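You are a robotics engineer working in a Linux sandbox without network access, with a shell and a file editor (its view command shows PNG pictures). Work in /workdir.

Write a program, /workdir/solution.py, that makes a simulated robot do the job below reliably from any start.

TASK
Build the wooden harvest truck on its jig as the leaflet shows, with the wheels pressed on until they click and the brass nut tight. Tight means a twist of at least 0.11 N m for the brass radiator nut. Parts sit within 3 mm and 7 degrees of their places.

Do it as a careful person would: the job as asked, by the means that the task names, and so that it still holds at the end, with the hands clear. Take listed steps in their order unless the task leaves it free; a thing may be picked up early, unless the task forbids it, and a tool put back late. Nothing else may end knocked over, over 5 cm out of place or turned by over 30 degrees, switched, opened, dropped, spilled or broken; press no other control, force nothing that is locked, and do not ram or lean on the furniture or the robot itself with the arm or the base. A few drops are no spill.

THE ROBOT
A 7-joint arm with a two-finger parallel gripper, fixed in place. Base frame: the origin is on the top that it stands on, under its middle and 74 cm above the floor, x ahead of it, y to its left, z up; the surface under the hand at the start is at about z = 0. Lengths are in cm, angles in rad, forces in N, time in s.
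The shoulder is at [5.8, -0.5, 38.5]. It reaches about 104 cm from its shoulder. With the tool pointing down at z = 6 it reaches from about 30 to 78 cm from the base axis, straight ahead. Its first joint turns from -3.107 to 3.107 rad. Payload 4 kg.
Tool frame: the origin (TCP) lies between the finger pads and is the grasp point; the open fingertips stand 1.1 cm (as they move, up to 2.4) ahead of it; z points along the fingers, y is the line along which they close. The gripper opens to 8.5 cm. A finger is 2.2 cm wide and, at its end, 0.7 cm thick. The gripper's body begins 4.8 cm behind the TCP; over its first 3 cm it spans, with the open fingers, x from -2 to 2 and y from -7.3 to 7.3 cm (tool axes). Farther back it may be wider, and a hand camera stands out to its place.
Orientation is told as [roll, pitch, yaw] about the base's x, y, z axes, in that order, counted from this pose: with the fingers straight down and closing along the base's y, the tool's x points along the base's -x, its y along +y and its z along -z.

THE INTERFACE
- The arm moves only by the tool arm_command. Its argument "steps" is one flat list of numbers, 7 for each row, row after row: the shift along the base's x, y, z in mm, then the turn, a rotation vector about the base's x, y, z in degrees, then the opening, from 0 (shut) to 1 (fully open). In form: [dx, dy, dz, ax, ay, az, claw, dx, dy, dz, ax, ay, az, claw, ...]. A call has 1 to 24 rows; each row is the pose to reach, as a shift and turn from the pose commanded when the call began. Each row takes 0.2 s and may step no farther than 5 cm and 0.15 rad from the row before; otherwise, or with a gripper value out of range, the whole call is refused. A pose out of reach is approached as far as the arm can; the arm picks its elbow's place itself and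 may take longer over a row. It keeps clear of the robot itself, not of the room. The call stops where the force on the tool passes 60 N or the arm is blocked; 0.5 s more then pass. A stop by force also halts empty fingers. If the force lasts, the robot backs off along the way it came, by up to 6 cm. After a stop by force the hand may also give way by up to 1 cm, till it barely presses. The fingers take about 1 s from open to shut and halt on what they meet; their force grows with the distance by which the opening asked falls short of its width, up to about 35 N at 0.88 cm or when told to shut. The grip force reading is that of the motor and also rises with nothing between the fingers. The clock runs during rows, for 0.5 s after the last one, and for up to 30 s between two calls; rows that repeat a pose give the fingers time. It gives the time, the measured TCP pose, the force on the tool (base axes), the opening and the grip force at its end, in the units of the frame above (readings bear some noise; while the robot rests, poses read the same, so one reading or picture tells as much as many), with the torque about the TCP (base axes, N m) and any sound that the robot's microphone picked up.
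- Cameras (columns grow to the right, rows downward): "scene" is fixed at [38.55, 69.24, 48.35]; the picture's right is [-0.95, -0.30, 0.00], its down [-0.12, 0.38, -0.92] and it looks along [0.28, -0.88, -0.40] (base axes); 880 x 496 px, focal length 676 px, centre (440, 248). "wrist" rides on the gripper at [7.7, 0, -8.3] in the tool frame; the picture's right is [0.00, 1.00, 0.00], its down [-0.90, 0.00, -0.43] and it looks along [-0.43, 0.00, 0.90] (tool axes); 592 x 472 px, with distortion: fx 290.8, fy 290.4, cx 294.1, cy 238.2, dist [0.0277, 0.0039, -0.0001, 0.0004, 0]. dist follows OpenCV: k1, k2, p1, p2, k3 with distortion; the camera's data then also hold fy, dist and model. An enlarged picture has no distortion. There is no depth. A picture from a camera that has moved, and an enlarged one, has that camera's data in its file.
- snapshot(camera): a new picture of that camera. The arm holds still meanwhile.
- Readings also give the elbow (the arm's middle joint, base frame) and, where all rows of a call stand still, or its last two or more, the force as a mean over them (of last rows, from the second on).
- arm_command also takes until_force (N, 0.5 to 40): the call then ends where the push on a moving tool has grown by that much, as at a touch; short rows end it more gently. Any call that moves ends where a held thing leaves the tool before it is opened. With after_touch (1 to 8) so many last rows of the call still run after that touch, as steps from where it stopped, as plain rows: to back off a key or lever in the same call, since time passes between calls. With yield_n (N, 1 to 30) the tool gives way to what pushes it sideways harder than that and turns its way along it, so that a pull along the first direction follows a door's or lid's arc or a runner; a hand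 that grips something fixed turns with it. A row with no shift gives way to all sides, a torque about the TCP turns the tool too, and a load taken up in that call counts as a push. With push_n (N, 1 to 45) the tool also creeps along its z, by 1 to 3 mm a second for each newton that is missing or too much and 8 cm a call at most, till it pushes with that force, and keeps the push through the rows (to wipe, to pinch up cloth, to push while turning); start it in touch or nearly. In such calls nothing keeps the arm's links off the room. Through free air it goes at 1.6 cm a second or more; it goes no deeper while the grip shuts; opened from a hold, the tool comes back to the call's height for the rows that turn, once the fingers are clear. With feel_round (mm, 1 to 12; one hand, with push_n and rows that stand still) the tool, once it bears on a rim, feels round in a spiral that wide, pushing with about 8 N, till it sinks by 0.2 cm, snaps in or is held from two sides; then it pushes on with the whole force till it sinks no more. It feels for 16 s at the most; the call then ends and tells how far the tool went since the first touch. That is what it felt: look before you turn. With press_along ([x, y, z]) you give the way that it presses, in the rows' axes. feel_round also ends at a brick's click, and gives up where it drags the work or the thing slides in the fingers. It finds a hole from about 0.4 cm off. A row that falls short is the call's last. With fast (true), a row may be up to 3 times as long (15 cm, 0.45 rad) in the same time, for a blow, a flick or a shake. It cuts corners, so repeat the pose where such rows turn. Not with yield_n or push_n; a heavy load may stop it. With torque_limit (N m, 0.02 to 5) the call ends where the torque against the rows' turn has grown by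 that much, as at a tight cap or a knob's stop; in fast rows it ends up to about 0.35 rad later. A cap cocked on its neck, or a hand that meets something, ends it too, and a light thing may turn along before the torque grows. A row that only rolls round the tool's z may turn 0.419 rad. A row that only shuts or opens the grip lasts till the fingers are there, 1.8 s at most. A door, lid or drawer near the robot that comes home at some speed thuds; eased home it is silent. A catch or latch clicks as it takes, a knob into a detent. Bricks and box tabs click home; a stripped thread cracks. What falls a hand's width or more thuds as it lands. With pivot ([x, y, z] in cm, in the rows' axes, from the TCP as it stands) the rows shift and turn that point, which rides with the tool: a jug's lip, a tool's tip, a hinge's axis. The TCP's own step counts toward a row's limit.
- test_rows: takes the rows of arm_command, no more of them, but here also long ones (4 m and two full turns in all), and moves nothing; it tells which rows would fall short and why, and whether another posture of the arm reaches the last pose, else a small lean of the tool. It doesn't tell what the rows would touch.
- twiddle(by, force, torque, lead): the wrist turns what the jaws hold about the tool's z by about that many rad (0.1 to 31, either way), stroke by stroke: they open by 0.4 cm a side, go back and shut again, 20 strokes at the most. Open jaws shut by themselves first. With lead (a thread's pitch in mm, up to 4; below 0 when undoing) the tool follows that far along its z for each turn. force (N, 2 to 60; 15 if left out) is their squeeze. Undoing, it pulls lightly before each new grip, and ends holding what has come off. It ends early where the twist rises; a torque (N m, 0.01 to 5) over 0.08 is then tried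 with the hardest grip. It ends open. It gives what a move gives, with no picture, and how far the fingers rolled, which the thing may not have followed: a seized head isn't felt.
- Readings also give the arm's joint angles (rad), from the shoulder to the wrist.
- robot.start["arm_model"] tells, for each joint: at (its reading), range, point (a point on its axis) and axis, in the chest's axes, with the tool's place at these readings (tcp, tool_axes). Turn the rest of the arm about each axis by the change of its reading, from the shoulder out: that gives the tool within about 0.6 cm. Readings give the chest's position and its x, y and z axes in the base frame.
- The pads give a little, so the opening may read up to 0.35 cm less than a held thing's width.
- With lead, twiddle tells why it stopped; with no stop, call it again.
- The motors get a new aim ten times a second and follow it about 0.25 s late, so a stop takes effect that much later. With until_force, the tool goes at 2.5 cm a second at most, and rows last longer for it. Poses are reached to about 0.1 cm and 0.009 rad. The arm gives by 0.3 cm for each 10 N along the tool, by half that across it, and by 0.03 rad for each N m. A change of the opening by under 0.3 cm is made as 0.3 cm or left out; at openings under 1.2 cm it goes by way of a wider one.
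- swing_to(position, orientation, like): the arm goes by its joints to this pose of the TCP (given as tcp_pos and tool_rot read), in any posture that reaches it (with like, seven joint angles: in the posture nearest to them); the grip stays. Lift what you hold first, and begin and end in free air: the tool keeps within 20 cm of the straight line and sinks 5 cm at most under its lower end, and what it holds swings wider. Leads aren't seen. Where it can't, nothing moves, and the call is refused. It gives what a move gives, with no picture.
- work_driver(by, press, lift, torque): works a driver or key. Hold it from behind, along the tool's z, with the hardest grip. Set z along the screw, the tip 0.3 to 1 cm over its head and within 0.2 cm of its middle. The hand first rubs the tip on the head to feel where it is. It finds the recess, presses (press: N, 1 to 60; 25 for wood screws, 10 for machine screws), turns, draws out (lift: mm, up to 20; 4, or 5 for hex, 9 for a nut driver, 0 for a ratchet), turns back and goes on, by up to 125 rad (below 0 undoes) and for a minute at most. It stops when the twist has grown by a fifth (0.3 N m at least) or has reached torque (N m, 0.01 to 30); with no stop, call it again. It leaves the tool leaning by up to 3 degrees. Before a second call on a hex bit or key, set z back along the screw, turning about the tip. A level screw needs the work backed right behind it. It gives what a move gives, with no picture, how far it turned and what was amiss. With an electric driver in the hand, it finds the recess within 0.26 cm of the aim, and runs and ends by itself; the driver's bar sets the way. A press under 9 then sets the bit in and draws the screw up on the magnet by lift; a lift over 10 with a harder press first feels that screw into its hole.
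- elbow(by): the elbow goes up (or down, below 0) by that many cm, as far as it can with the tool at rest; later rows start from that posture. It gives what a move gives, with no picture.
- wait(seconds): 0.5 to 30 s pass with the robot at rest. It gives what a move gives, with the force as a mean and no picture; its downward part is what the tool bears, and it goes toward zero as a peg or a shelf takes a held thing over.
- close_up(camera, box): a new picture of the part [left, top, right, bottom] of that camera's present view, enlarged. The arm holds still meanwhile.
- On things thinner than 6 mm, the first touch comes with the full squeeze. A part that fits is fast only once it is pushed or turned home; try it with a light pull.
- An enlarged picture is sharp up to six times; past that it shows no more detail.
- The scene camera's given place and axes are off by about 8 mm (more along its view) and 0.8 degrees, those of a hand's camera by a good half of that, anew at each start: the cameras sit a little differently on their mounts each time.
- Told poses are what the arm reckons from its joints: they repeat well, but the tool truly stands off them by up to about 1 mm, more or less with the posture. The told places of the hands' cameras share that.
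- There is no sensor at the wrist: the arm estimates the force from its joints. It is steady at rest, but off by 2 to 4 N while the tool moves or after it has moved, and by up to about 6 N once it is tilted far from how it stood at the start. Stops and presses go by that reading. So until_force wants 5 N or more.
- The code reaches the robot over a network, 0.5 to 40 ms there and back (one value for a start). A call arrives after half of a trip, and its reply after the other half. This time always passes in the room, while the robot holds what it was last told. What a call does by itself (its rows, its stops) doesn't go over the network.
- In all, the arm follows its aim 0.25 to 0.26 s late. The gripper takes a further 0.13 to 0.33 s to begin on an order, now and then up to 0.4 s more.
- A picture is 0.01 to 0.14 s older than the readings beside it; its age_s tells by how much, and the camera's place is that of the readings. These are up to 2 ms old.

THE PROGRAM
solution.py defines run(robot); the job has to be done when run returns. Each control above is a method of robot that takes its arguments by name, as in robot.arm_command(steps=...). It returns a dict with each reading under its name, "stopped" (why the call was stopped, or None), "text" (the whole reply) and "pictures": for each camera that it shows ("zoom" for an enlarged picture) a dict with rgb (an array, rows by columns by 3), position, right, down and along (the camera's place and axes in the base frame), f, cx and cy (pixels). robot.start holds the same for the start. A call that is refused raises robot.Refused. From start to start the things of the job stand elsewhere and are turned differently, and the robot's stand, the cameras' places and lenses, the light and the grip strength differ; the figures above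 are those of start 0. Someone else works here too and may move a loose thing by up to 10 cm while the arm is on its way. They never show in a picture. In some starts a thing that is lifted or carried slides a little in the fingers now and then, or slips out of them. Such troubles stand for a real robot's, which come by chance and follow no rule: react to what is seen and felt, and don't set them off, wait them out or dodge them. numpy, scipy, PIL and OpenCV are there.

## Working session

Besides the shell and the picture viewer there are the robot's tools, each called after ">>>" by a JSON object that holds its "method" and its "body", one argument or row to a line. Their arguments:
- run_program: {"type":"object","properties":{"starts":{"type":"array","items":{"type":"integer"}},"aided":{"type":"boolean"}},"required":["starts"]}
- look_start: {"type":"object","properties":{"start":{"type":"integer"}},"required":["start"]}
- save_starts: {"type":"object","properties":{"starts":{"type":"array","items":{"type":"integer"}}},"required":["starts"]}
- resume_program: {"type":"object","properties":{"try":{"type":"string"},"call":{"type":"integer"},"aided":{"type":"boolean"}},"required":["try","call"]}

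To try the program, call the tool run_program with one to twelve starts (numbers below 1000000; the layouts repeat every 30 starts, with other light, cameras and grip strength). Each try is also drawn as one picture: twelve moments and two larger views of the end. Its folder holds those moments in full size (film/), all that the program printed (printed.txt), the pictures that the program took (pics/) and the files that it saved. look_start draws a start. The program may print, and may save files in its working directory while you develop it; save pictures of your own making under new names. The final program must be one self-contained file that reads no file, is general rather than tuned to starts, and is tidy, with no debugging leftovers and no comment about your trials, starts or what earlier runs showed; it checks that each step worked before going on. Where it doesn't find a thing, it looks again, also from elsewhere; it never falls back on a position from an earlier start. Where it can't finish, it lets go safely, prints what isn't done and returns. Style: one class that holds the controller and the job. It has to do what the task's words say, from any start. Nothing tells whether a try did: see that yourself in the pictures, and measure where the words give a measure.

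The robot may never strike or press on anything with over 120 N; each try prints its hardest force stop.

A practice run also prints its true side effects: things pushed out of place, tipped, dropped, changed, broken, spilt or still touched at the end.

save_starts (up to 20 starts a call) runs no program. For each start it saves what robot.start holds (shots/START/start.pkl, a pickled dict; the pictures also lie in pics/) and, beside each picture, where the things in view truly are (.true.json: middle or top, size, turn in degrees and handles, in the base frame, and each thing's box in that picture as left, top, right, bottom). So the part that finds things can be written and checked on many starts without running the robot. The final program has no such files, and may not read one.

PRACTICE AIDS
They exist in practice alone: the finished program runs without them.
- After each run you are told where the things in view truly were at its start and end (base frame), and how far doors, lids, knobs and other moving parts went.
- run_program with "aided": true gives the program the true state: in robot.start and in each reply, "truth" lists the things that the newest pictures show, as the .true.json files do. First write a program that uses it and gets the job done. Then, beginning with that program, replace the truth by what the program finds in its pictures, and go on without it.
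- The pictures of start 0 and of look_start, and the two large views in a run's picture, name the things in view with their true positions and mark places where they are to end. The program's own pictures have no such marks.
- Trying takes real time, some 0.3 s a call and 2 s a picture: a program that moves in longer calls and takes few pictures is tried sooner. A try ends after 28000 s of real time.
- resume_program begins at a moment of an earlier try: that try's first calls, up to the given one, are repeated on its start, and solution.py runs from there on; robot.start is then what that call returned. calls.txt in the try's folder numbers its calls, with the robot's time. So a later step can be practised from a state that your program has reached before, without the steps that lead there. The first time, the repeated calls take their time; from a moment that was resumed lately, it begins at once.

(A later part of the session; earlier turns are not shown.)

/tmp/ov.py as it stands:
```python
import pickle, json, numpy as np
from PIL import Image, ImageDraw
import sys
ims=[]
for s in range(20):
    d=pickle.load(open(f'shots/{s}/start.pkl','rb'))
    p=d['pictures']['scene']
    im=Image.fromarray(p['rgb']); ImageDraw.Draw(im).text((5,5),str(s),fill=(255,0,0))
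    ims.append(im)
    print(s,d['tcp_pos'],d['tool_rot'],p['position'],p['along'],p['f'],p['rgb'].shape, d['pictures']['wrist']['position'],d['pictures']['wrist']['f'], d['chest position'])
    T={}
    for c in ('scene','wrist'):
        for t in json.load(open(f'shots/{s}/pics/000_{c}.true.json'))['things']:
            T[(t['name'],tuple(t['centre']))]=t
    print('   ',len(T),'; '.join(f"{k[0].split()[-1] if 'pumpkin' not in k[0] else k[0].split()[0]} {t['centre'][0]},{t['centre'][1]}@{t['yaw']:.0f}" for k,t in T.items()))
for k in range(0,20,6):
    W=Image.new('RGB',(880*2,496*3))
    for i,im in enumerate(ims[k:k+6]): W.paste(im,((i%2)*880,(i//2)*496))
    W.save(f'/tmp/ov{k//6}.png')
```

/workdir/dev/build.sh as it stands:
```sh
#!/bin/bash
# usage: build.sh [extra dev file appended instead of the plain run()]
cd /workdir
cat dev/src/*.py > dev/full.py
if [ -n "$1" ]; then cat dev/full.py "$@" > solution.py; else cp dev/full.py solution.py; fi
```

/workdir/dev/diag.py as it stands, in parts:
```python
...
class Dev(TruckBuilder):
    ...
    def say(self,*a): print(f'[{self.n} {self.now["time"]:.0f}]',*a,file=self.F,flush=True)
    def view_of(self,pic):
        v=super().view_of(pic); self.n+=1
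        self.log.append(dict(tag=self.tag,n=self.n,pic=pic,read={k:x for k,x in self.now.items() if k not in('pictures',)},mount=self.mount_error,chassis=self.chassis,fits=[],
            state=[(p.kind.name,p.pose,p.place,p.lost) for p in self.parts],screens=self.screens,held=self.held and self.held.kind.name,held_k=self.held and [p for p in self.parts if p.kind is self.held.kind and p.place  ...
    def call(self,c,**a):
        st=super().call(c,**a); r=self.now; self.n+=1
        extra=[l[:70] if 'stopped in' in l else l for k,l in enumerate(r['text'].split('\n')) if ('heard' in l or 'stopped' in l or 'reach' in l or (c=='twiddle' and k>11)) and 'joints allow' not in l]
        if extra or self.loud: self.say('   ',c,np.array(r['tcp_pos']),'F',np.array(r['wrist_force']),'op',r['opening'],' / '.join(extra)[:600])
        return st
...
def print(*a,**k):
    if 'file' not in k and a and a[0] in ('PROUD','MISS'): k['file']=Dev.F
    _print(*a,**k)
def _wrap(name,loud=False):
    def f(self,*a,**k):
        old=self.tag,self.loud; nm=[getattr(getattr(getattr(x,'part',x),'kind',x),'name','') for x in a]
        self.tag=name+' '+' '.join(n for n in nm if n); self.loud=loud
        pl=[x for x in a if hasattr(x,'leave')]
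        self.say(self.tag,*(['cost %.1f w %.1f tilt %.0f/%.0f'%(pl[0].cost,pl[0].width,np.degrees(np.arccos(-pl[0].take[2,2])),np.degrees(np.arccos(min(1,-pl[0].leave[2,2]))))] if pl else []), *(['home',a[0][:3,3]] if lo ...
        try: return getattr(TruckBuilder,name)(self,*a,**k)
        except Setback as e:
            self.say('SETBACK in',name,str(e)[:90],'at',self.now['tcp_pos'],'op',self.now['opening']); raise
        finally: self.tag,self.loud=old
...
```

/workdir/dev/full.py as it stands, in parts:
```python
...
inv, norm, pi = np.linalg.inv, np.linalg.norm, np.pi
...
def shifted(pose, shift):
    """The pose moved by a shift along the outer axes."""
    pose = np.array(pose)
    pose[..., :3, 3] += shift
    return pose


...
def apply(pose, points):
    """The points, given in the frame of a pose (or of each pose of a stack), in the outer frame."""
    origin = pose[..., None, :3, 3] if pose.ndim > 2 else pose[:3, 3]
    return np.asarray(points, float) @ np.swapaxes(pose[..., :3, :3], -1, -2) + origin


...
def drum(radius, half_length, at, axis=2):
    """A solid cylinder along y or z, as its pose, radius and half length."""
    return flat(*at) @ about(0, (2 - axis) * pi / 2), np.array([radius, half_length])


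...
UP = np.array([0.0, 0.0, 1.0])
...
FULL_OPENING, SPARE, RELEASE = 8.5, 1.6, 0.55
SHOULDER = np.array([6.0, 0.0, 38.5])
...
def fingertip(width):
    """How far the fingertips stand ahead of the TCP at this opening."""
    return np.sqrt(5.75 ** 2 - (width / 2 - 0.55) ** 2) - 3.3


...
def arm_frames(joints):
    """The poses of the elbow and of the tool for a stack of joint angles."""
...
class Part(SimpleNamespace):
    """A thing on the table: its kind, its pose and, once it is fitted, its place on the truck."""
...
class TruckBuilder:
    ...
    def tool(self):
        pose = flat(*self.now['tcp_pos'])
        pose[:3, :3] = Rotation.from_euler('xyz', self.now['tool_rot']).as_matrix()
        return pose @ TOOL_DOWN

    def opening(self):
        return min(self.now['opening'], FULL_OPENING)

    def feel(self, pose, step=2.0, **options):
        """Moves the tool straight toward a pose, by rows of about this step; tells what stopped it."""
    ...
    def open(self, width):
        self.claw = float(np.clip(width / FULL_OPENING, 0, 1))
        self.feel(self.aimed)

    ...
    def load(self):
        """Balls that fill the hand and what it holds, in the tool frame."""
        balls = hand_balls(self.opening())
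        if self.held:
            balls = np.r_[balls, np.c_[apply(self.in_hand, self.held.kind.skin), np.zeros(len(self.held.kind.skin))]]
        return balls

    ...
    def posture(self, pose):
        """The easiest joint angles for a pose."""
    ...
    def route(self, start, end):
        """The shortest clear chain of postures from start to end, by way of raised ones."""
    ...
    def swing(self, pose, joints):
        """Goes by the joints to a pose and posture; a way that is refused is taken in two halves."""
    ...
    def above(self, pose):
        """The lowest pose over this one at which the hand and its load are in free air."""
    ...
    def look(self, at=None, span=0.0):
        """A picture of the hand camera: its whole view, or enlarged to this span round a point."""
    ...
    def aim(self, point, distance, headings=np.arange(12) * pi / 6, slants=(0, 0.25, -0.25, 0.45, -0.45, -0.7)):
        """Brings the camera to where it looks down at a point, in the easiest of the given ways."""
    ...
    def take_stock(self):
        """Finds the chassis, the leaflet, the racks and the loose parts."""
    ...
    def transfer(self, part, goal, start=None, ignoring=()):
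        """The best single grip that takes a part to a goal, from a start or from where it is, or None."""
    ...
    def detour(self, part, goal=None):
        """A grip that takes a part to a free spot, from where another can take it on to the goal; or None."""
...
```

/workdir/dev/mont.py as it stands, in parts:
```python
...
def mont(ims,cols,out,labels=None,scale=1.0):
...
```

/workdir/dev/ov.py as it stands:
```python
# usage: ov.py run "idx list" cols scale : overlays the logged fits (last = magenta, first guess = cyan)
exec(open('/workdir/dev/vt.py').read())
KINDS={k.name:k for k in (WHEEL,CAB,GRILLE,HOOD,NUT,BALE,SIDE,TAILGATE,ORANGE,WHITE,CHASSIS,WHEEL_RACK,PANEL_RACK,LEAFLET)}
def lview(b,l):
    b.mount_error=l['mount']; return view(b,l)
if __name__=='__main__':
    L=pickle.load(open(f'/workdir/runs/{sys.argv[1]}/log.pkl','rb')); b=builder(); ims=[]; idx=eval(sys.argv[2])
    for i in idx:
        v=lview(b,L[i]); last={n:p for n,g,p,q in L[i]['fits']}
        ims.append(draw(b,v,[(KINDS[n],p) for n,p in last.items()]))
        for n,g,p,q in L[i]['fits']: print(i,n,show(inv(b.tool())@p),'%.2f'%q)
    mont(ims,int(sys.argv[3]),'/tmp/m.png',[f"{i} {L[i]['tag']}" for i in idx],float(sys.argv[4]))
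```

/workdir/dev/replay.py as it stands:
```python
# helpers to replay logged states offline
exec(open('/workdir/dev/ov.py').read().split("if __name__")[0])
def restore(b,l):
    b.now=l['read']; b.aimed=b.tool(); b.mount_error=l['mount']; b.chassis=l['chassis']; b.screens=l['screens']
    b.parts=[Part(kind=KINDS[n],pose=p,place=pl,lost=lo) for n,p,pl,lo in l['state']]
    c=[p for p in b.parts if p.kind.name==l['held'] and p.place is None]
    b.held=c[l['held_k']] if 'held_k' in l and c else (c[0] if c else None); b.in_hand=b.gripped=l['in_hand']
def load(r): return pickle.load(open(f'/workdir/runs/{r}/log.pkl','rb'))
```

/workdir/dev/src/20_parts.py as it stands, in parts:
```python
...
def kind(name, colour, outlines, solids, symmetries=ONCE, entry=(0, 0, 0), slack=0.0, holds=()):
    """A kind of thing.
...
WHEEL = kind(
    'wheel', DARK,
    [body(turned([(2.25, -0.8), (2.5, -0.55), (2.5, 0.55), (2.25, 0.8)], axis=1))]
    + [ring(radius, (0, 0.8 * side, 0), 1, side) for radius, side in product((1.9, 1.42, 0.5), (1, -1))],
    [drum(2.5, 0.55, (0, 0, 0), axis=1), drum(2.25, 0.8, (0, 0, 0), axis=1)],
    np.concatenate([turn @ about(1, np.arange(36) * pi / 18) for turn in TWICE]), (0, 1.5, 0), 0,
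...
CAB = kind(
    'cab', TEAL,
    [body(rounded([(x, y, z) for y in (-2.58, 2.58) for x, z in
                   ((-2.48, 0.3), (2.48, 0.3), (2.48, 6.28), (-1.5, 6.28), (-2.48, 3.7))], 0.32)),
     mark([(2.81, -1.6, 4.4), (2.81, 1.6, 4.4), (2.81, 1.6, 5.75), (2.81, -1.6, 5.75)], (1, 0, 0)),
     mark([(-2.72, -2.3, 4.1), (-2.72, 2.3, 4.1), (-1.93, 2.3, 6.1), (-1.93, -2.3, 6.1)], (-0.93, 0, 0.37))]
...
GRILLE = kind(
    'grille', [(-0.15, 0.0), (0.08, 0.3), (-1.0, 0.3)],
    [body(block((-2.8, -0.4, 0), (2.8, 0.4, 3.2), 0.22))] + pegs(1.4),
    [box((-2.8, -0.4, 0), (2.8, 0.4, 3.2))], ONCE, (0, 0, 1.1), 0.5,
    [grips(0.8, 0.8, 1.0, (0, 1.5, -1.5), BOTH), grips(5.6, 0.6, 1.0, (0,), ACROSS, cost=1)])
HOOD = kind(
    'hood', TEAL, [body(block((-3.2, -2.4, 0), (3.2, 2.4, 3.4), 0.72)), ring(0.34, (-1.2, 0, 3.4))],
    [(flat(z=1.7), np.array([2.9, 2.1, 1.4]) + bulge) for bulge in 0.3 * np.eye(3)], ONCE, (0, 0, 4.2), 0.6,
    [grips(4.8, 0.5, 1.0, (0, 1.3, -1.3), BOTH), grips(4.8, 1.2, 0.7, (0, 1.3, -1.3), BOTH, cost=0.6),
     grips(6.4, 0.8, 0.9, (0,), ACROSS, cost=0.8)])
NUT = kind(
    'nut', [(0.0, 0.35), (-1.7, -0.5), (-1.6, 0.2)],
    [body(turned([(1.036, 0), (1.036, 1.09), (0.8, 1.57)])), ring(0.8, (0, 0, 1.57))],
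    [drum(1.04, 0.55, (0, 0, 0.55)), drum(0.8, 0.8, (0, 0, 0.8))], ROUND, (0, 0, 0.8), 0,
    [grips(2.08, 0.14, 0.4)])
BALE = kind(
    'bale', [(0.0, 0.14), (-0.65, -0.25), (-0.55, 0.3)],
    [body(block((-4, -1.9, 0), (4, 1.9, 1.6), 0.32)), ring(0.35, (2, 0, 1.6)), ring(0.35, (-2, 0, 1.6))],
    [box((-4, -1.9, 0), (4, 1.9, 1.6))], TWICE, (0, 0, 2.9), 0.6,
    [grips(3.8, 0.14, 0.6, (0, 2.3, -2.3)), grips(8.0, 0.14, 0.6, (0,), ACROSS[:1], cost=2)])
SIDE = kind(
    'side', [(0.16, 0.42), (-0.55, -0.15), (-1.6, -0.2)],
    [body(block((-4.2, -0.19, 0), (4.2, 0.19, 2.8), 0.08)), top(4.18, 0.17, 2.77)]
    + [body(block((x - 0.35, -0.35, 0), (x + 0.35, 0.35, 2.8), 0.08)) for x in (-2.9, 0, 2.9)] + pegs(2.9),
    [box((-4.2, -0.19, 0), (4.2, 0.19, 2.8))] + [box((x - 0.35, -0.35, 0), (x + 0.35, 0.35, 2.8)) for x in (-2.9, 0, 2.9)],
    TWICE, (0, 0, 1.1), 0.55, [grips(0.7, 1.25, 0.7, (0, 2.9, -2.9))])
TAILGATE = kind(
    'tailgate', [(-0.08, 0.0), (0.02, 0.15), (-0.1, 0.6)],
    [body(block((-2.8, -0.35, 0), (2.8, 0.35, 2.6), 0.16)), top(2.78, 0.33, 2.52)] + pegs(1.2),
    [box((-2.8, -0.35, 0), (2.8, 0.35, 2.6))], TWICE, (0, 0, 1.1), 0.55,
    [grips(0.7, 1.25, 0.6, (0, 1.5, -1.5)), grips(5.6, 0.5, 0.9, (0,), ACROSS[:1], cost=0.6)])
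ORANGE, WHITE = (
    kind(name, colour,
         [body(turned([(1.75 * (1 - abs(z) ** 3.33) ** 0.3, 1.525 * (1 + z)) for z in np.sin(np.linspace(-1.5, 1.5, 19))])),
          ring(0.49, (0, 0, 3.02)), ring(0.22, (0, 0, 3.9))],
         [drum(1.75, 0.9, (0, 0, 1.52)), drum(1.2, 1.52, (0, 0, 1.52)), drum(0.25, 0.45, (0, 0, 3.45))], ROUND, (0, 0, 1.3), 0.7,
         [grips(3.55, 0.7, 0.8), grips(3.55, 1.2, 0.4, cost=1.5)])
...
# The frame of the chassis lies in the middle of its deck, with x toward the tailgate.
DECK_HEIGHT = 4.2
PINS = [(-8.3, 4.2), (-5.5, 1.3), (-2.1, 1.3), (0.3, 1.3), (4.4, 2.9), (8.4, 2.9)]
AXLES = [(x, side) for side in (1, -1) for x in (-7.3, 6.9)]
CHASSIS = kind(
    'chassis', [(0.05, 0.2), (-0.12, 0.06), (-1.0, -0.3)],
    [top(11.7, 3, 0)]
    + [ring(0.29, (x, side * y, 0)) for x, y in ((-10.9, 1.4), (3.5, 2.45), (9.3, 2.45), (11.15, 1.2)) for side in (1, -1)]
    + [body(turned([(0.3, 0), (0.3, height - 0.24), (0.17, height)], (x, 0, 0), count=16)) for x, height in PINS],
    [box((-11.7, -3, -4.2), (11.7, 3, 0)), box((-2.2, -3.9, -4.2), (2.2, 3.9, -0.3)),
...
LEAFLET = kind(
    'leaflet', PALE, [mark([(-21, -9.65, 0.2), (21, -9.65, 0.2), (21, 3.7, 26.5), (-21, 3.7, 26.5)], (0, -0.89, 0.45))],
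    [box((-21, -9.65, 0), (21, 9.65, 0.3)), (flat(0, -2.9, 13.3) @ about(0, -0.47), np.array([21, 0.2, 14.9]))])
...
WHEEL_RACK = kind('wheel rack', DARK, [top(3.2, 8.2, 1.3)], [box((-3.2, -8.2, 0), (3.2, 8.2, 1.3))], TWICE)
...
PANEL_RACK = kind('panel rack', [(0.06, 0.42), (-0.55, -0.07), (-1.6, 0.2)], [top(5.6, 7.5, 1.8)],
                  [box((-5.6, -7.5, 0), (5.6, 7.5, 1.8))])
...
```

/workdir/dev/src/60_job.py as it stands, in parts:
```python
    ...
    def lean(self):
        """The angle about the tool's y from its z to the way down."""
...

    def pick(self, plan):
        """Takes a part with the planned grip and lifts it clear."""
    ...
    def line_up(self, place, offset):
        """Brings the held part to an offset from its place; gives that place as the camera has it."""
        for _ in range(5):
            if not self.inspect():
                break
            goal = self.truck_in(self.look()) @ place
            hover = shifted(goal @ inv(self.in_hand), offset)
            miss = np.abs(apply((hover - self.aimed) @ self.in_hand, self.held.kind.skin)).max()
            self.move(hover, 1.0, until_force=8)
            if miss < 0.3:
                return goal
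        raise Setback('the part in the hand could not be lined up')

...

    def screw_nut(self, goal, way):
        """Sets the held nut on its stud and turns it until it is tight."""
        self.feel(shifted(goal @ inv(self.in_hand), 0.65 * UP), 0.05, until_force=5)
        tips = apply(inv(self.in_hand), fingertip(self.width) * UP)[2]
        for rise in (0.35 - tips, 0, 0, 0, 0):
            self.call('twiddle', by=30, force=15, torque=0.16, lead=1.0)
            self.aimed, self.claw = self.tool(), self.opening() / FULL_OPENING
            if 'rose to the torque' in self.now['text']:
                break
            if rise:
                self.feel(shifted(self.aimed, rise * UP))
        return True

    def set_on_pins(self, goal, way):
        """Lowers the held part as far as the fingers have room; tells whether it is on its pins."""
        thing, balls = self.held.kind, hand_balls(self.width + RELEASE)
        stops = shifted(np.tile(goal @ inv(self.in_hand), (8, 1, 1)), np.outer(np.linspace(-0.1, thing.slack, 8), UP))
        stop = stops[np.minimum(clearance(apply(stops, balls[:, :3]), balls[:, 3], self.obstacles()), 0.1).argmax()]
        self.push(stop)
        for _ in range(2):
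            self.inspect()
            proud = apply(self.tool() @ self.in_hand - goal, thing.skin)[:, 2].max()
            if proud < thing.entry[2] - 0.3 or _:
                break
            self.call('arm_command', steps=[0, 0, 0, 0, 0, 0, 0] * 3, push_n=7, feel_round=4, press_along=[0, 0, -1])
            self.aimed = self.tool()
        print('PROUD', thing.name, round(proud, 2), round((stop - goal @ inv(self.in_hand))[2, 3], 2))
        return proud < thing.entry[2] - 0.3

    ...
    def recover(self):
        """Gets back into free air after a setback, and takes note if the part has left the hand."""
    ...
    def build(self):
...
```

View /tmp/m.png

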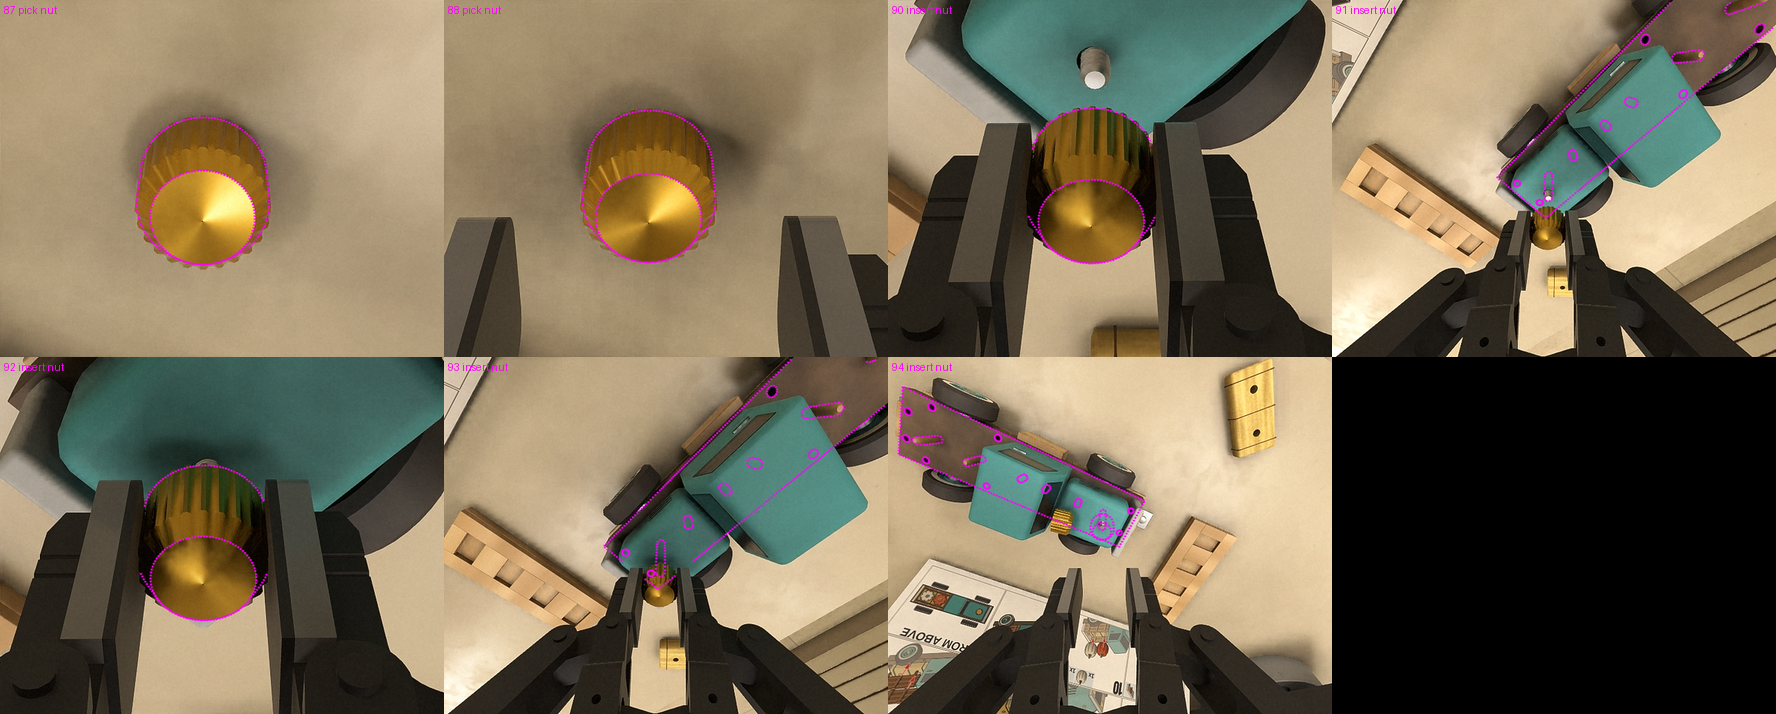

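```bash
cd /workdir
cat > dev/resume.py <<'EOF'

# dev: continue a logged run from the moment that robot.start belongs to (log named in /workdir/dev/resume.txt)
KINDS={k.name:k for k in (WHEEL,CAB,GRILLE,HOOD,NUT,BALE,SIDE,TAILGATE,ORANGE,WHITE,CHASSIS,WHEEL_RACK,PANEL_RACK,LEAFLET)}
def resumed(robot):
    name,*opts=open('/workdir/dev/resume.txt').read().split()
    L=pickle.load(open(f'/workdir/runs/{name}/log.pkl','rb')); t=robot.start['time']
    l=[e for e in L if e['read']['time']<=t+1e-6][-1]
    first=pickle.load(open('/workdir/shots/0/start.pkl','rb'))
    import json,glob
    lens=json.load(open(sorted(glob.glob(f'/workdir/runs/{name}/pics/*wrist.json'))[0])) if False else None
    robot.start.setdefault('pictures',{}); robot.start['pictures'].setdefault('wrist',first['pictures']['wrist']); robot.start['pictures'].setdefault('scene',first['pictures']['scene'])
    b=Dev(robot); b.mount_error=l['mount']; b.chassis=l['chassis']; b.screens=l['screens']; b.n=l['n']
    b.parts=[Part(kind=KINDS[n],pose=p,place=pl,lost=lo) for n,p,pl,lo in l['state']]
    c=[p for p in b.parts if p.kind.name==l['held'] and p.place is None]
    b.claw=b.opening()/FULL_OPENING
    if c: b.held=c[l.get('held_k') or 0]; b.in_hand=b.gripped=l['in_hand']; b.width=l.get('width') or round(b.opening(),2); b.leant=b.lean(); b.claw=0.0
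    return b,opts
def run(robot):
    d,opts=resumed(robot); t=time.time(); d.take_stock=lambda: None
    global STEPS
    STEPS=[(k,pl) for k,pl in STEPS if not any(p.kind is k and p.place is not None and norm((p.place-pl)[:3,3])<1 for p in d.parts)]
    if opts: STEPS=eval(opts[0])
    try: d.build()
    finally:
        pickle.dump(d.log,open('log.pkl','wb')); d.say('END real %.0f s'%(time.time()-t))
EOF
python - <<'EOF'
s=open('/workdir/dev/src/60_job.py').read()
a=s.index('    def screw_nut(self'); b=s.index('    def set_on_pins(')
s=s[:a]+'''    def screw_nut(self, goal, way):
        """Sets the held nut on its thread and turns it until it is tight."""
        self.feel(shifted(goal @ inv(self.in_hand), (THREAD - 0.3) * UP), 0.04, until_force=6)
        if (self.tool() @ self.in_hand - goal)[2, 3] > THREAD + 0.15:
            return False
        tips = apply(inv(self.in_hand), fingertip(self.width) * UP)[2]
        for rise in (0.45 - tips, 0, 0, 0, 0):
            stopped = self.call('twiddle', by=30, force=15, torque=0.16, lead=1.0)
            self.aimed, self.claw = self.tool(), self.opening() / FULL_OPENING
            if stopped:
                break
            if rise:
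                self.feel(shifted(self.aimed, rise * UP))
        return True

'''+s[b:]
open('/workdir/dev/src/60_job.py','w').write(s)
s=open('/workdir/dev/src/20_parts.py').read()
s=s.replace("DECK_HEIGHT = 4.2\n","DECK_HEIGHT, THREAD = 4.2, 0.6\n")
open('/workdir/dev/src/20_parts.py','w').write(s)
s=open('/workdir/dev/diag.py').read()
s=s.replace("in_hand=self.in_hand))","in_hand=self.in_hand,width=self.width))").replace("np.arccos(-pl[0].take[2,2])","np.arccos(min(1,-pl[0].take[2,2]))")
s=s.replace("' / '.join(extra)[:600])","' / '.join(extra)[:600],'|',st if c=='twiddle' else '')")
open('/workdir/dev/diag.py','w').write(s)
EOF
echo "016_start12 STEPS[:1]" > dev/resume.txt; dev/build.sh dev/diag.py dev/resume.py; sed -n 284,293p runs/016_start12/calls.txt
```

```text
284 471.5 s swing_to
285 472.5 s wait
286 472.5 s close_up
287 472.6 s close_up
288 474.1 s arm_command
289 474.1 s close_up
290 474.2 s close_up
291 475.0 s arm_command
292 477.5 s arm_command
293 502.0 s twiddle
```

>>> {"method": "resume_program", "body": {
  "try": "016_start12",
  "call": 287,
  "aided": true
}}

```text
start 12: the program ran to its end; ended at 675 s after 17 calls; force stops 0; side effects: none; picture: runs/017_start12/film.png
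truly, at the start (base frame, cm): teal truck hood middle [39.7, -6.6, 1.7], turned -51.0 degrees; teal truck cab middle [27.7, -3.8, 3.3], turned 12.0 degrees; slatted truck side middle [72.6, 38.7, 2.7], turned 43.0 degrees; slatted truck side middle [70.0, 41.5, 2.7], turned 43.0 degrees; cream truck tailgate middle [75.2, 35.9, 2.6], turned 133.0 degrees; silver truck grille middle [77.7, 33.1, 2.9], turned 133.0 degrees; little hay bale middle [49.7, 28.5, 0.8], turned -65.0 degrees; orange wooden pumpkin middle [81.7, 53.0, 2.0], turned 121.0 degrees; white wooden pumpkin middle [54.2, 44.6, 2.0], turned -163.0 degrees; wooden truck wheel middle [37.8, 4.0, 3.3], turned 47.0 degrees; wooden truck wheel middle [34.9, 6.7, 3.3], turned 47.0 degrees; wooden truck wheel middle [32.0, 9.5, 3.3], turned 47.0 degrees; wooden truck wheel middle [29.1, 12.2, 3.3], turned 47.0 degrees; brass radiator nut middle [42.0, 23.1, 0.9], turned -145.0 degrees; wooden truck chassis middle [53.0, 20.4, 5.6], turned 45.0 degrees; truck leaflet middle [26.1, 31.4, 13.3], turned 46.0 degrees
truly, at the end (base frame, cm): teal truck hood middle [47.9, 15.4, 5.9], turned 45.0 degrees; teal truck cab middle [52.3, 19.8, 7.5], turned 45.0 degrees; slatted truck side middle [72.6, 38.7, 2.7], turned 43.0 degrees; slatted truck side middle [70.0, 41.5, 2.7], turned 43.0 degrees; cream truck tailgate middle [75.1, 35.9, 2.6], turned 133.0 degrees; silver truck grille middle [45.3, 12.8, 5.3], turned 45.0 degrees; little hay bale middle [50.9, -2.9, 0.8], turned 180.0 degrees; orange wooden pumpkin middle [81.7, 53.0, 2.0], turned 121.0 degrees; white wooden pumpkin middle [54.2, 44.6, 2.0], turned -163.0 degrees; wooden truck wheel middle [44.9, 18.2, 3.5], turned -135.0 degrees; wooden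 truck wheel middle [54.9, 28.3, 3.5], turned -135.0 degrees; wooden truck wheel middle [50.7, 12.4, 3.5], turned 45.0 degrees; wooden truck wheel middle [60.7, 22.5, 3.5], turned 45.0 degrees; brass radiator nut middle [47.1, 14.6, 8.4], turned 27.0 degrees; wooden truck chassis middle [52.9, 20.5, 5.6], turned 45.0 degrees; wheel holder middle [33.4, 8.0, 0.7], turned 47.0 degrees
```

```bash
cd /workdir; cut -c1-220 runs/017_start12/diag.txt
```

```text
[287 473] insert nut cost 0.2 w 2.1 tilt 0/0
[290 480]   inspect 0 nut [ 0.01 -0.   -0.01] [-0.  -0.2 -0. ] 
[291 480]   fit 1 chassis [ 0.01 -0.01  0.09] [ 0.1 -0.1 -0.1] q 0.82
[293 481]   inspect 2 nut [ 0. -0. -0.] [ 0.  0. -0.] 
[294 481]   fit 3 chassis [-0.   -0.01  0.09] [ 0.1 -0.2 -0.1] q 0.85
[295 482] screw_nut  home [47.1  14.48  7.67]
[296 487]     arm_command [47.01 14.53 10.78] F [-0.8  0.8  4. ] op 2.08  | 
[297 549]     twiddle [47.04 14.56 10.6 ] F [ 0.   0.1 -1.3] op 3.15 fingers rolled: 15.708 / strokes: 6 | None
[298 550]     arm_command [47.03 14.59 10.97] F [-0.2  0.1 -1.3] op 3.19  | 
[299 621]     twiddle [47.01 14.6  10.8 ] F [ 0.2  1.5 -1.8] op 3.15 fingers rolled: 15.708 / strokes: 6 | None
[300 670]     twiddle [46.99 14.69 10.74] F [-0.4  0.  -0.4] op 3.15 fingers rolled: 6.51 / strokes: 5 / stopped: the twist at the wrist rose to the torque asked for | the twist at the wrist rose to the torque asked for
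[303 674]   fit 4 chassis [0.02 0.07 0.05] [ 0.1 -0.  -0.2] q 0.83
[303 674]   fit 4 nut [ 0.01 -0.04 -0.05] [ 0.2 -0.7  0. ] q 0.92
MISS nut [0.04 0.03 0.06] 0.92
[304 676] END real 324 s
```

```bash
cd /workdir; python - <<'EOF'
s=open('/workdir/dev/src/60_job.py').read()
a=s.index('        tips = apply(inv(self.in_hand)'); b=s.index('    def set_on_pins(')
s=s[:a]+'''        for _ in range(5):
            stopped = self.call('twiddle', by=30, force=15, torque=0.16, lead=1.0)
            self.aimed, self.claw = self.tool(), self.opening() / FULL_OPENING
            if stopped:
                break
            self.feel(shifted(self.aimed, ((goal - self.aimed)[2, 3] + fingertip(self.width) + 0.5) * UP))
        return True

'''+s[b:]
open('/workdir/dev/src/60_job.py','w').write(s)
EOF
cat > dev/dropdata.py <<'EOF'

def run(robot):
    d=Dev(robot); t0=time.time(); rng=np.random.default_rng(int(abs(robot.start['tcp_pos'][0]*100))); cases=[]
    try:
        d.take_stock(); gone=[]
        order=list(STEPS)
        for thing,place in order:
            try:
                if not any(p.kind is thing and p.place is None for p in d.parts): continue
                goal=d.chassis@place
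                part=[p for p in d.parts if p.kind is thing and p.place is None][-1]
                plan=d.transfer(part,goal) or d.detour(part)
                if not plan: continue
                d.pick(plan)
                start=np.array(d.now['joint angles']); route=np.r_[[start],d.route(start,d.posture(d.above(shifted(plan.leave,goal[:3,:3]@thing.entry))))]
                path=np.concatenate([np.linspace(a,b,40) for a,b in zip(route,route[1:])]); P=arm_frames(path)[1]; L=np.r_[0,np.cumsum(norm(np.diff(P[:,:3,3],axis=0),axis=1))]
                s=rng.choice([0,rng.uniform(0,L[-1]),rng.uniform(0,L[-1]),rng.uniform(0,L[-1]),max(L[-1]-6,0)]); k=np.searchsorted(L,s); k2=min(np.searchsorted(L,s+rng.uniform(2,9)),len(L)-1)
                if k>0:
                    for j in list(range(39,k,40))+[k]: d.swing(P[j],path[j])
                d.claw=min(1,(d.width+2.5)/8.5); d.feel(P[k2],rng.uniform(1.5,3)); d.call('wait',seconds=1.5)
                fell=d.tool()@d.in_hand; d.parts.remove(d.held); d.held=None
                d.feel(shifted(d.aimed,8*UP)); d.open(8.5); d.tag='over '+thing.name
                first=len(d.log); spot=fell[:3,3]*[1,1,0]
                d.aim(spot,40); d.look()
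                known=[apply(p.pose,p.kind.middle) for p in d.parts if p.kind is thing]+gone
                T=[t for t in d.now['truth'] if t['name'].endswith(thing.name.split()[-1]) and (t['name'][:5]==thing.name[:5] or 'pumpkin' not in thing.name) and all(norm(np.array(t['centre'])[:2]-c[:2])>0.3 for c in known)]
                d.say('DROP',thing.name,'at',fell[:3,3],'s %.0f of %.0f'%(s,L[-1]),[(t['centre'],t['yaw'],t['tilt']) for t in T])
                if not T: continue
                t=min(T,key=lambda t:norm(np.array(t['centre'])-fell[:3,3])); c=np.array(t['centre']); gone.append(c)
                spot=c*[1,1,0]+rng.uniform(-1,1,3)*[1,1,0]+UP; d.tag='close '+thing.name
                out=np.arctan2(*(spot-SHOULDER)[1::-1])
                for h in (-2.2,-0.8,0.8,2.2):
                    if d.aim(spot,21,out+h+np.array([-0.3,0,0.3]),(0.6,0.8,0.4)): d.look(spot,8+1.2*thing.size.max())
                cases.append(dict(kind=thing.name,truth=t,spot=spot,fell=fell,pics=list(range(first,len(d.log))),others=list(gone[:-1])))
                d.screens=d.screens+[drum(thing.size.max()/2.5,t['foot_top_z'][1]/2,(c[0],c[1],t['foot_top_z'][1]/2))]
            except Setback as e:
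                print(thing.name,e); d.recover()
                if d.held: d.open(8.5); d.parts.remove(d.held); d.held=None
                d.parts=[p for p in d.parts if not p.lost]
    finally:
        pickle.dump(d.log,open('log.pkl','wb')); pickle.dump(cases,open('cases.pkl','wb')); d.say('END real %.0f s'%(time.time()-t0))
EOF
dev/build.sh dev/diag.py dev/dropdata.py; df -h /workdir | tail -1; du -sh runs
```

```text
/dev/vda        252G  4.5G   77G   6% /
2.7G	runs
```

>>> {"method": "run_program", "body": {
  "starts": [7,11,15,16],
  "aided": true
}}

```text
start 7: the program ran to its end; ended at 488 s after 286 calls; force stops 0; side effects: ht wheel on the floor; picture: runs/018_start7/film.png
truly, at the start (base frame, cm): teal truck hood middle [42.5, 34.6, 1.7], turned -121.0 degrees; teal truck cab middle [35.6, 21.1, 3.3], turned 123.0 degrees; slatted truck side middle [35.2, 77.4, 2.7], turned 94.0 degrees; slatted truck side middle [31.4, 77.1, 2.7], turned 94.0 degrees; cream truck tailgate middle [39.0, 77.7, 2.6], turned -176.0 degrees; silver truck grille middle [42.8, 77.9, 2.9], turned -176.0 degrees; little hay bale middle [46.1, 65.4, 0.8], turned -179.0 degrees; orange wooden pumpkin middle [49.8, 59.0, 2.0], turned 17.0 degrees; white wooden pumpkin middle [23.6, 58.6, 2.0], turned 27.0 degrees; wooden truck wheel middle [34.3, 31.8, 3.3], turned 82.0 degrees; wooden truck wheel middle [30.3, 32.3, 3.3], turned 82.0 degrees; wooden truck wheel middle [26.3, 32.9, 3.3], turned 82.0 degrees; wooden truck wheel middle [22.4, 33.4, 3.3], turned 82.0 degrees; brass radiator nut middle [42.1, 10.4, 0.9], turned -173.0 degrees; wooden truck chassis middle [33.0, 51.9, 5.6], turned 90.0 degrees; wheel holder middle [28.3, 32.5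, 0.7], turned 82.0 degrees
truly, at the end (base frame, cm): 
orange pumpkin the orange pumpkin is not where it was
white pumpkin the white pumpkin is not where it was

start 11: the program ran to its end; ended at 881 s after 460 calls; force stops 0; side effects: none; picture: runs/018_start11/film.png
truly, at the start (base frame, cm): teal truck hood middle [27.0, -39.8, 1.7], turned 51.0 degrees; teal truck cab middle [10.4, -32.5, 3.3], turned -31.0 degrees; slatted truck side middle [73.7, -32.7, 2.7], turned -8.0 degrees; slatted truck side middle [74.2, -29.0, 2.7], turned -8.0 degrees; cream truck tailgate middle [73.1, -36.5, 2.6], turned 82.0 degrees; silver truck grille middle [72.6, -40.3, 2.9], turned 82.0 degrees; little hay bale middle [39.8, -39.2, 0.8], turned -116.0 degrees; orange wooden pumpkin middle [35.1, -15.5, 2.0], turned -41.0 degrees; white wooden pumpkin middle [93.4, -13.5, 2.0], turned 175.0 degrees; wooden truck wheel middle [24.7, -28.2, 3.3], turned 7.0 degrees; wooden truck wheel middle [24.3, -24.2, 3.3], turned 7.0 degrees; wooden truck wheel middle [23.8, -20.2, 3.3], turned 7.0 degrees; wooden truck wheel middle [23.4, -16.2, 3.3], turned 7.0 degrees; brass radiator nut middle [58.7, -44.7, 0.9], turned 164.0 degrees; truck leaflet middle [44.4, 4.1, 13.3], turned -13.0 degrees
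truly, at the end (base frame, cm): teal truck hood middle [24.1, -42.5, 1.7], turned 65.0 degrees; teal truck cab middle [29.7, -35.6, 2.8], turned -114.0 degrees; slatted truck side middle [61.7, -31.6, 0.7], turned -86.0 degrees; slatted truck side middle [67.6, -28.4, 1.8], turned 164.0 degrees; cream truck tailgate middle [62.2, -37.8, 0.7], turned -86.0 degrees; silver truck grille middle [39.9, -45.3, 0.4], turned 85.0 degrees; little hay bale middle [43.7, -38.6, 1.9], turned -130.0 degrees; orange wooden pumpkin middle [42.9, -16.1, 2.1], turned -155.0 degrees; white wooden pumpkin middle [52.4, -11.3, 1.8], turned 116.0 degrees; wooden truck wheel middle [24.8, -31.1, 1.8], turned -5.0 degrees; wooden truck wheel middle [43.8, -21.0, 0.8], turned -163.0 degrees; wooden truck wheel middle [41.4, -49.2, 2.5], turned 138.0 degrees; wooden truck wheel middle [51.4, -17.3, 0.8], turned 71.0 degrees; brass radiator nut middle [54.8, -42.2, 0.9], turned -176.0 degrees; truck leaflet middle [44.4, 4.1, 13.3], turned -13.0 degrees; wooden truck chassis middle [46.9, -27.9, 5.6], turned 0.0 degrees
hood the hood is not where it was

start 15: the program ran to its end; ended at 781 s after 393 calls; force stops 0; side effects: none; picture: runs/018_start15/film.png
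truly, at the start (base frame, cm): teal truck hood middle [46.0, -4.4, 1.7], turned -90.0 degrees; teal truck cab middle [31.7, -15.8, 3.3], turned 58.0 degrees; slatted truck side middle [61.2, 36.5, 2.7], turned 48.0 degrees; slatted truck side middle [58.4, 39.1, 2.7], turned 48.0 degrees; cream truck tailgate middle [64.0, 34.0, 2.6], turned 138.0 degrees; silver truck grille middle [66.8, 31.4, 2.9], turned 138.0 degrees; little hay bale middle [74.1, 25.5, 0.8], turned 164.0 degrees; orange wooden pumpkin middle [85.7, 32.4, 2.0], turned -91.0 degrees; white wooden pumpkin middle [75.3, 47.8, 2.0], turned 121.0 degrees; wooden truck wheel middle [37.1, -1.5, 3.3], turned 46.0 degrees; wooden truck wheel middle [34.2, 1.3, 3.3], turned 46.0 degrees; wooden truck wheel middle [31.4, 4.0, 3.3], turned 46.0 degrees; wooden truck wheel middle [28.5, 6.8, 3.3], turned 46.0 degrees; brass radiator nut middle [14.6, 17.9, 0.9], turned 131.0 degrees; wheel holder middle [32.7, 2.6, 0.7], turned 46.0 degrees
truly, at the end (base frame, cm): teal truck hood middle [66.1, 3.8, 1.7], turned 3.0 degrees; teal truck cab middle [36.2, 5.8, 4.0], turned 44.0 degrees; slatted truck side middle [64.6, 21.8, 0.4], turned 27.0 degrees; slatted truck side middle [54.4, 38.7, 1.8], turned 123.0 degrees; cream truck tailgate middle [64.0, 34.0, 2.2], turned -85.0 degrees; silver truck grille middle [66.9, 31.5, 2.9], turned 138.0 degrees; little hay bale middle [75.8, 29.1, 0.8], turned 127.0 degrees; orange wooden pumpkin middle [72.0, 27.4, 1.8], turned 114.0 degrees; white wooden pumpkin middle [44.4, 31.6, 1.8], turned 19.0 degrees; wooden truck wheel middle [40.6, -5.7, 0.8], turned 31.0 degrees; wooden truck wheel middle [32.2, 2.0, 2.1], turned 45.0 degrees; wooden truck wheel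 middle [29.1, 5.9, 2.1], turned 38.0 degrees; wooden truck wheel middle [25.5, 9.4, 1.5], turned 43.0 degrees; brass radiator nut middle [13.9, 21.1, 1.1], turned -5.0 degrees; truck leaflet middle [32.2, 39.5, 13.3], turned 42.0 degrees; wooden truck chassis middle [49.4, 16.9, 5.6], turned 45.0 degrees
wheel the wheel is not where it was
wheel the wheel is not where it was
grille the held thing left the tool; the commanded pose is now the measured one

start 16: the program ran to its end; ended at 624 s after 349 calls; force stops 0; side effects: ht wheel on the floor; ht wheel on the floor; picture: runs/018_start16/film.png
truly, at the start (base frame, cm): teal truck hood middle [69.4, -45.2, 1.7], turned 93.0 degrees; teal truck cab middle [76.3, -35.7, 3.3], turned 138.0 degrees; slatted truck side middle [40.1, 13.5, 2.7], turned 132.0 degrees; slatted truck side middle [37.3, 10.9, 2.7], turned 132.0 degrees; cream truck tailgate middle [43.0, 16.0, 2.6], turned -138.0 degrees; silver truck grille middle [45.8, 18.6, 2.9], turned -138.0 degrees; little hay bale middle [58.8, -27.9, 0.8], turned 42.0 degrees; orange wooden pumpkin middle [30.1, 19.2, 2.0], turned -85.0 degrees; white wooden pumpkin middle [46.9, -16.2, 2.0], turned 151.0 degrees; wooden truck wheel middle [78.8, -17.8, 3.3], turned 133.0 degrees; wooden truck wheel middle [75.8, -20.5, 3.3], turned 133.0 degrees; wooden truck wheel middle [72.9, -23.3, 3.3], turned 133.0 degrees; wooden truck wheel middle [70.0, -26.0, 3.3], turned 133.0 degrees; brass radiator nut middle [77.8, -28.3, 0.9], turned -47.0 degrees; truck leaflet middle [36.4, -35.7, 13.3], turned 136.0 degrees
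truly, at the end (base frame, cm): teal truck hood middle [71.9, -43.9, 1.7], turned 118.0 degrees; teal truck cab middle [70.0, -3.6, 2.8], turned 15.0 degrees; slatted truck side middle [57.7, 4.2, 1.3], turned -91.0 degrees; slatted truck side middle [51.0, 6.7, 0.4], turned 9.0 degrees; cream truck tailgate middle [45.4, 12.1, 3.7], turned 160.0 degrees; silver truck grille middle [63.3, -6.7, 0.4], turned 138.0 degrees; little hay bale middle [58.5, -24.2, 0.8], turned 51.0 degrees; orange wooden pumpkin middle [54.2, -7.5, 7.5], turned -171.0 degrees; white wooden pumpkin middle [56.8, -19.2, 2.0], turned 142.0 degrees; wooden truck wheel middle [61.6, 0.1, 0.8], turned -69.0 degrees; wooden truck wheel middle [63.6, -27.2, 0.8], turned 46.0 degrees; brass radiator nut middle [59.7, 7.3, 0.9], turned -148.0 degrees; wooden truck chassis middle [57.3, -10.7, 5.6], turned 135.0 degrees; rail holder middle [41.5, 14.8, 0.9], turned 132.0 degrees; truck leaflet middle [36.4, -35.7, 13.3], turned 136.0 degrees; wheel holder middle [74.5, -22.0, 0.7], turned 133.0 degrees
```

```bash
cd /workdir; grep -h "DROP" runs/018_start*/diag.txt | cut -c1-200 | sed 's/^\[[0-9 ]*\] DROP //'; tail -qn1 runs/018_start*/diag.txt
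cat > /tmp/t.py <<'EOF'
exec(open('/workdir/dev/replay.py').read())
ims=[];names=[]
for r in ('018_start7','018_start11','018_start15','018_start16'):
    L=load(r)
    for n,c in enumerate(pickle.load(open(f'/workdir/runs/{r}/cases.pkl','rb'))):
        if len(c['pics'])>1: ims.append(L[c['pics'][len(c['pics'])//2+0]]['pic']['rgb']); names.append(f"{r[9:]}.{n} {c['kind']} {len(c['pics'])}")
print(len(ims)); mont(ims,8,'/tmp/m.png',names,0.4)
EOF
python /tmp/t.py
```

```text
wheel at [ 28.84 -27.36   9.96] s 0 of 21 [([24.8, -31.1, 1.8], -5.0, 150)]
wheel at [ 38.61 -26.49  17.21] s 10 of 35 [([44.0, -26.2, 6.7], 175.0, 90)]
wheel at [ 39.61 -33.61   8.75] s 23 of 29 [([41.1, -48.7, 2.5], 131.0, 90)]
wheel at [ 47.22 -30.61  13.8 ] s 28 of 41 [([43.6, -20.9, 0.8], -163.0, 0), ([51.4, -17.3, 0.8], 71.0, 0)]
cab at [ 37.27 -30.78  12.34] s 25 of 39 [([29.7, -35.6, 2.8], -114.0, 113)]
grille at [ 42.03 -32.18  12.96] s 28 of 44 [([40.4, -45.1, 1.3], -106.0, 114)]
nut at [ 54.77 -41.43   8.46] s 4 of 31 [([54.8, -42.2, 0.9], -176.0, 0)]
bale at [ 46.19 -35.02   8.38] s 1 of 23 [([43.7, -38.6, 1.9], -130.0, 90)]
side at [ 59.32 -27.08  13.74] s 10 of 25 [([67.4, -28.8, 1.8], 160.0, 86)]
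side at [ 53.2  -30.42   9.85] s 12 of 20 [([62.1, -31.6, 0.8], -83.0, 81), ([66.8, -28.3, 1.6], 161.0, 87)]
tailgate at [ 58.05 -28.06   7.68] s 18 of 21 [([62.4, -37.5, 0.7], -112.0, 76)]
orange pumpkin at [ 42.29 -20.72  11.45] s 5 of 27 [([42.9, -16.1, 2.1], -155.0, 64)]
white pumpkin at [ 56.79 -27.63   9.54] s 34 of 40 [([52.4, -11.3, 1.8], 116.0, 85)]
wheel at [37.6  -0.27 10.45] s 0 of 26 [([39.0, -3.4, 2.0], 57.0, 145)]
wheel at [34.45  0.56  9.66] s 0 of 40 [([32.9, 2.5, 2.7], 31.0, 24), ([29.5, 5.8, 2.1], 44.0, 0), ([25.8, 9.1, 1.6], 42.0, 22)]
cab at [44.09  3.08 12.46] s 16 of 42 [([41.4, -3.1, 6.5], 46.0, 5)]
hood at [44.39 11.85  9.9 ] s 17 of 19 [([66.1, 3.8, 1.7], 3.0, 0)]
nut at [21.28 18.49 13.28] s 4 of 48 [([13.9, 21.1, 1.1], -5.0, 90)]
bale at [58.96 23.13 10.76] s 14 of 26 [([75.3, 28.6, 0.8], 135.0, 0)]
side at [55.26 28.36  9.04] s 8 of 21 [([54.4, 38.7, 1.9], 123.0, 85)]
side at [57.19 22.18 12.24] s 16 of 22 [([64.6, 21.8, 0.4], 27.0, 90)]
tailgate at [59.94 27.69  8.68] s 6 of 16 [([62.4, 31.2, 3.7], 110.0, 1)]
orange pumpkin at [72.01 29.76  8.51] s 12 of 38 [([72.0, 27.4, 1.8], 114.0, 90)]
white pumpkin at [55.35 22.76 10.06] s 29 of 35 [([44.4, 31.6, 1.8], 19.0, 85)]
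wheel at [ 63.43 -22.5   11.34] s 1 of 18 [([67.2, -24.9, 3.8], 160.0, 90)]
wheel at [ 68.36 -19.23  15.22] s 0 of 33 [([115.9, 116.5, -73.2], 177.0, 0)]
wheel at [ 68.36 -13.12   9.17] s 6 of 13 [([72.4, -9.8, 0.8], 139.0, 180)]
wheel at [56.39 -1.84  8.76] s 22 of 28 [([61.6, 0.1, 0.8], -69.0, 0)]
cab at [ 67.49 -20.53  10.35] s 17 of 35 []
grille at [64.24 -8.89 11.53] s 31 of 48 []
hood at [ 70.36 -38.88   7.87] s 3 of 36 []
nut at [57.34 10.53  2.29] s 40 of 46 []
bale at [ 58.53 -22.69   7.28] s 0 of 30 []
side at [45.15  3.96 13.52] s 7 of 29 []
side at [52.84 -2.23 12.18] s 21 of 27 []
tailgate at [46.89  8.41  6.7 ] s 4 of 20 []
orange pumpkin at [54.19 -7.56  9.44] s 36 of 39 []
white pumpkin at [51.28 -5.42  9.78] s 7 of 14 []
wheel at [27.43 44.65  8.72] s 10 of 12 []
wheel at [27.79 57.81  9.76] s 24 of 32 []
wheel at [38.05 43.79 10.27] s 16 of 23 []
wheel at [35.56 34.22  7.25] s 0 of 29 []
cab at [33.04 51.07  7.05] s 35 of 36 []
grille at [35.81 45.99 14.12] s 33 of 44 []
hood at [32.98 44.83 10.03] s 19 of 22 []
nut at [42.89 19.14  7.54] s 5 of 37 []
bale at [35.73 61.19 10.47] s 5 of 22 []
side at [30.69 61.27 11.27] s 14 of 23 []
side at [35.49 58.34  9.1 ] s 14 of 20 []
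tailgate at [33.04 63.04  8.29] s 15 of 20 []
[460 881] END real 721 s
[393 781] END real 658 s
[349 624] END real 528 s
[285 488] END real 421 s
26
```

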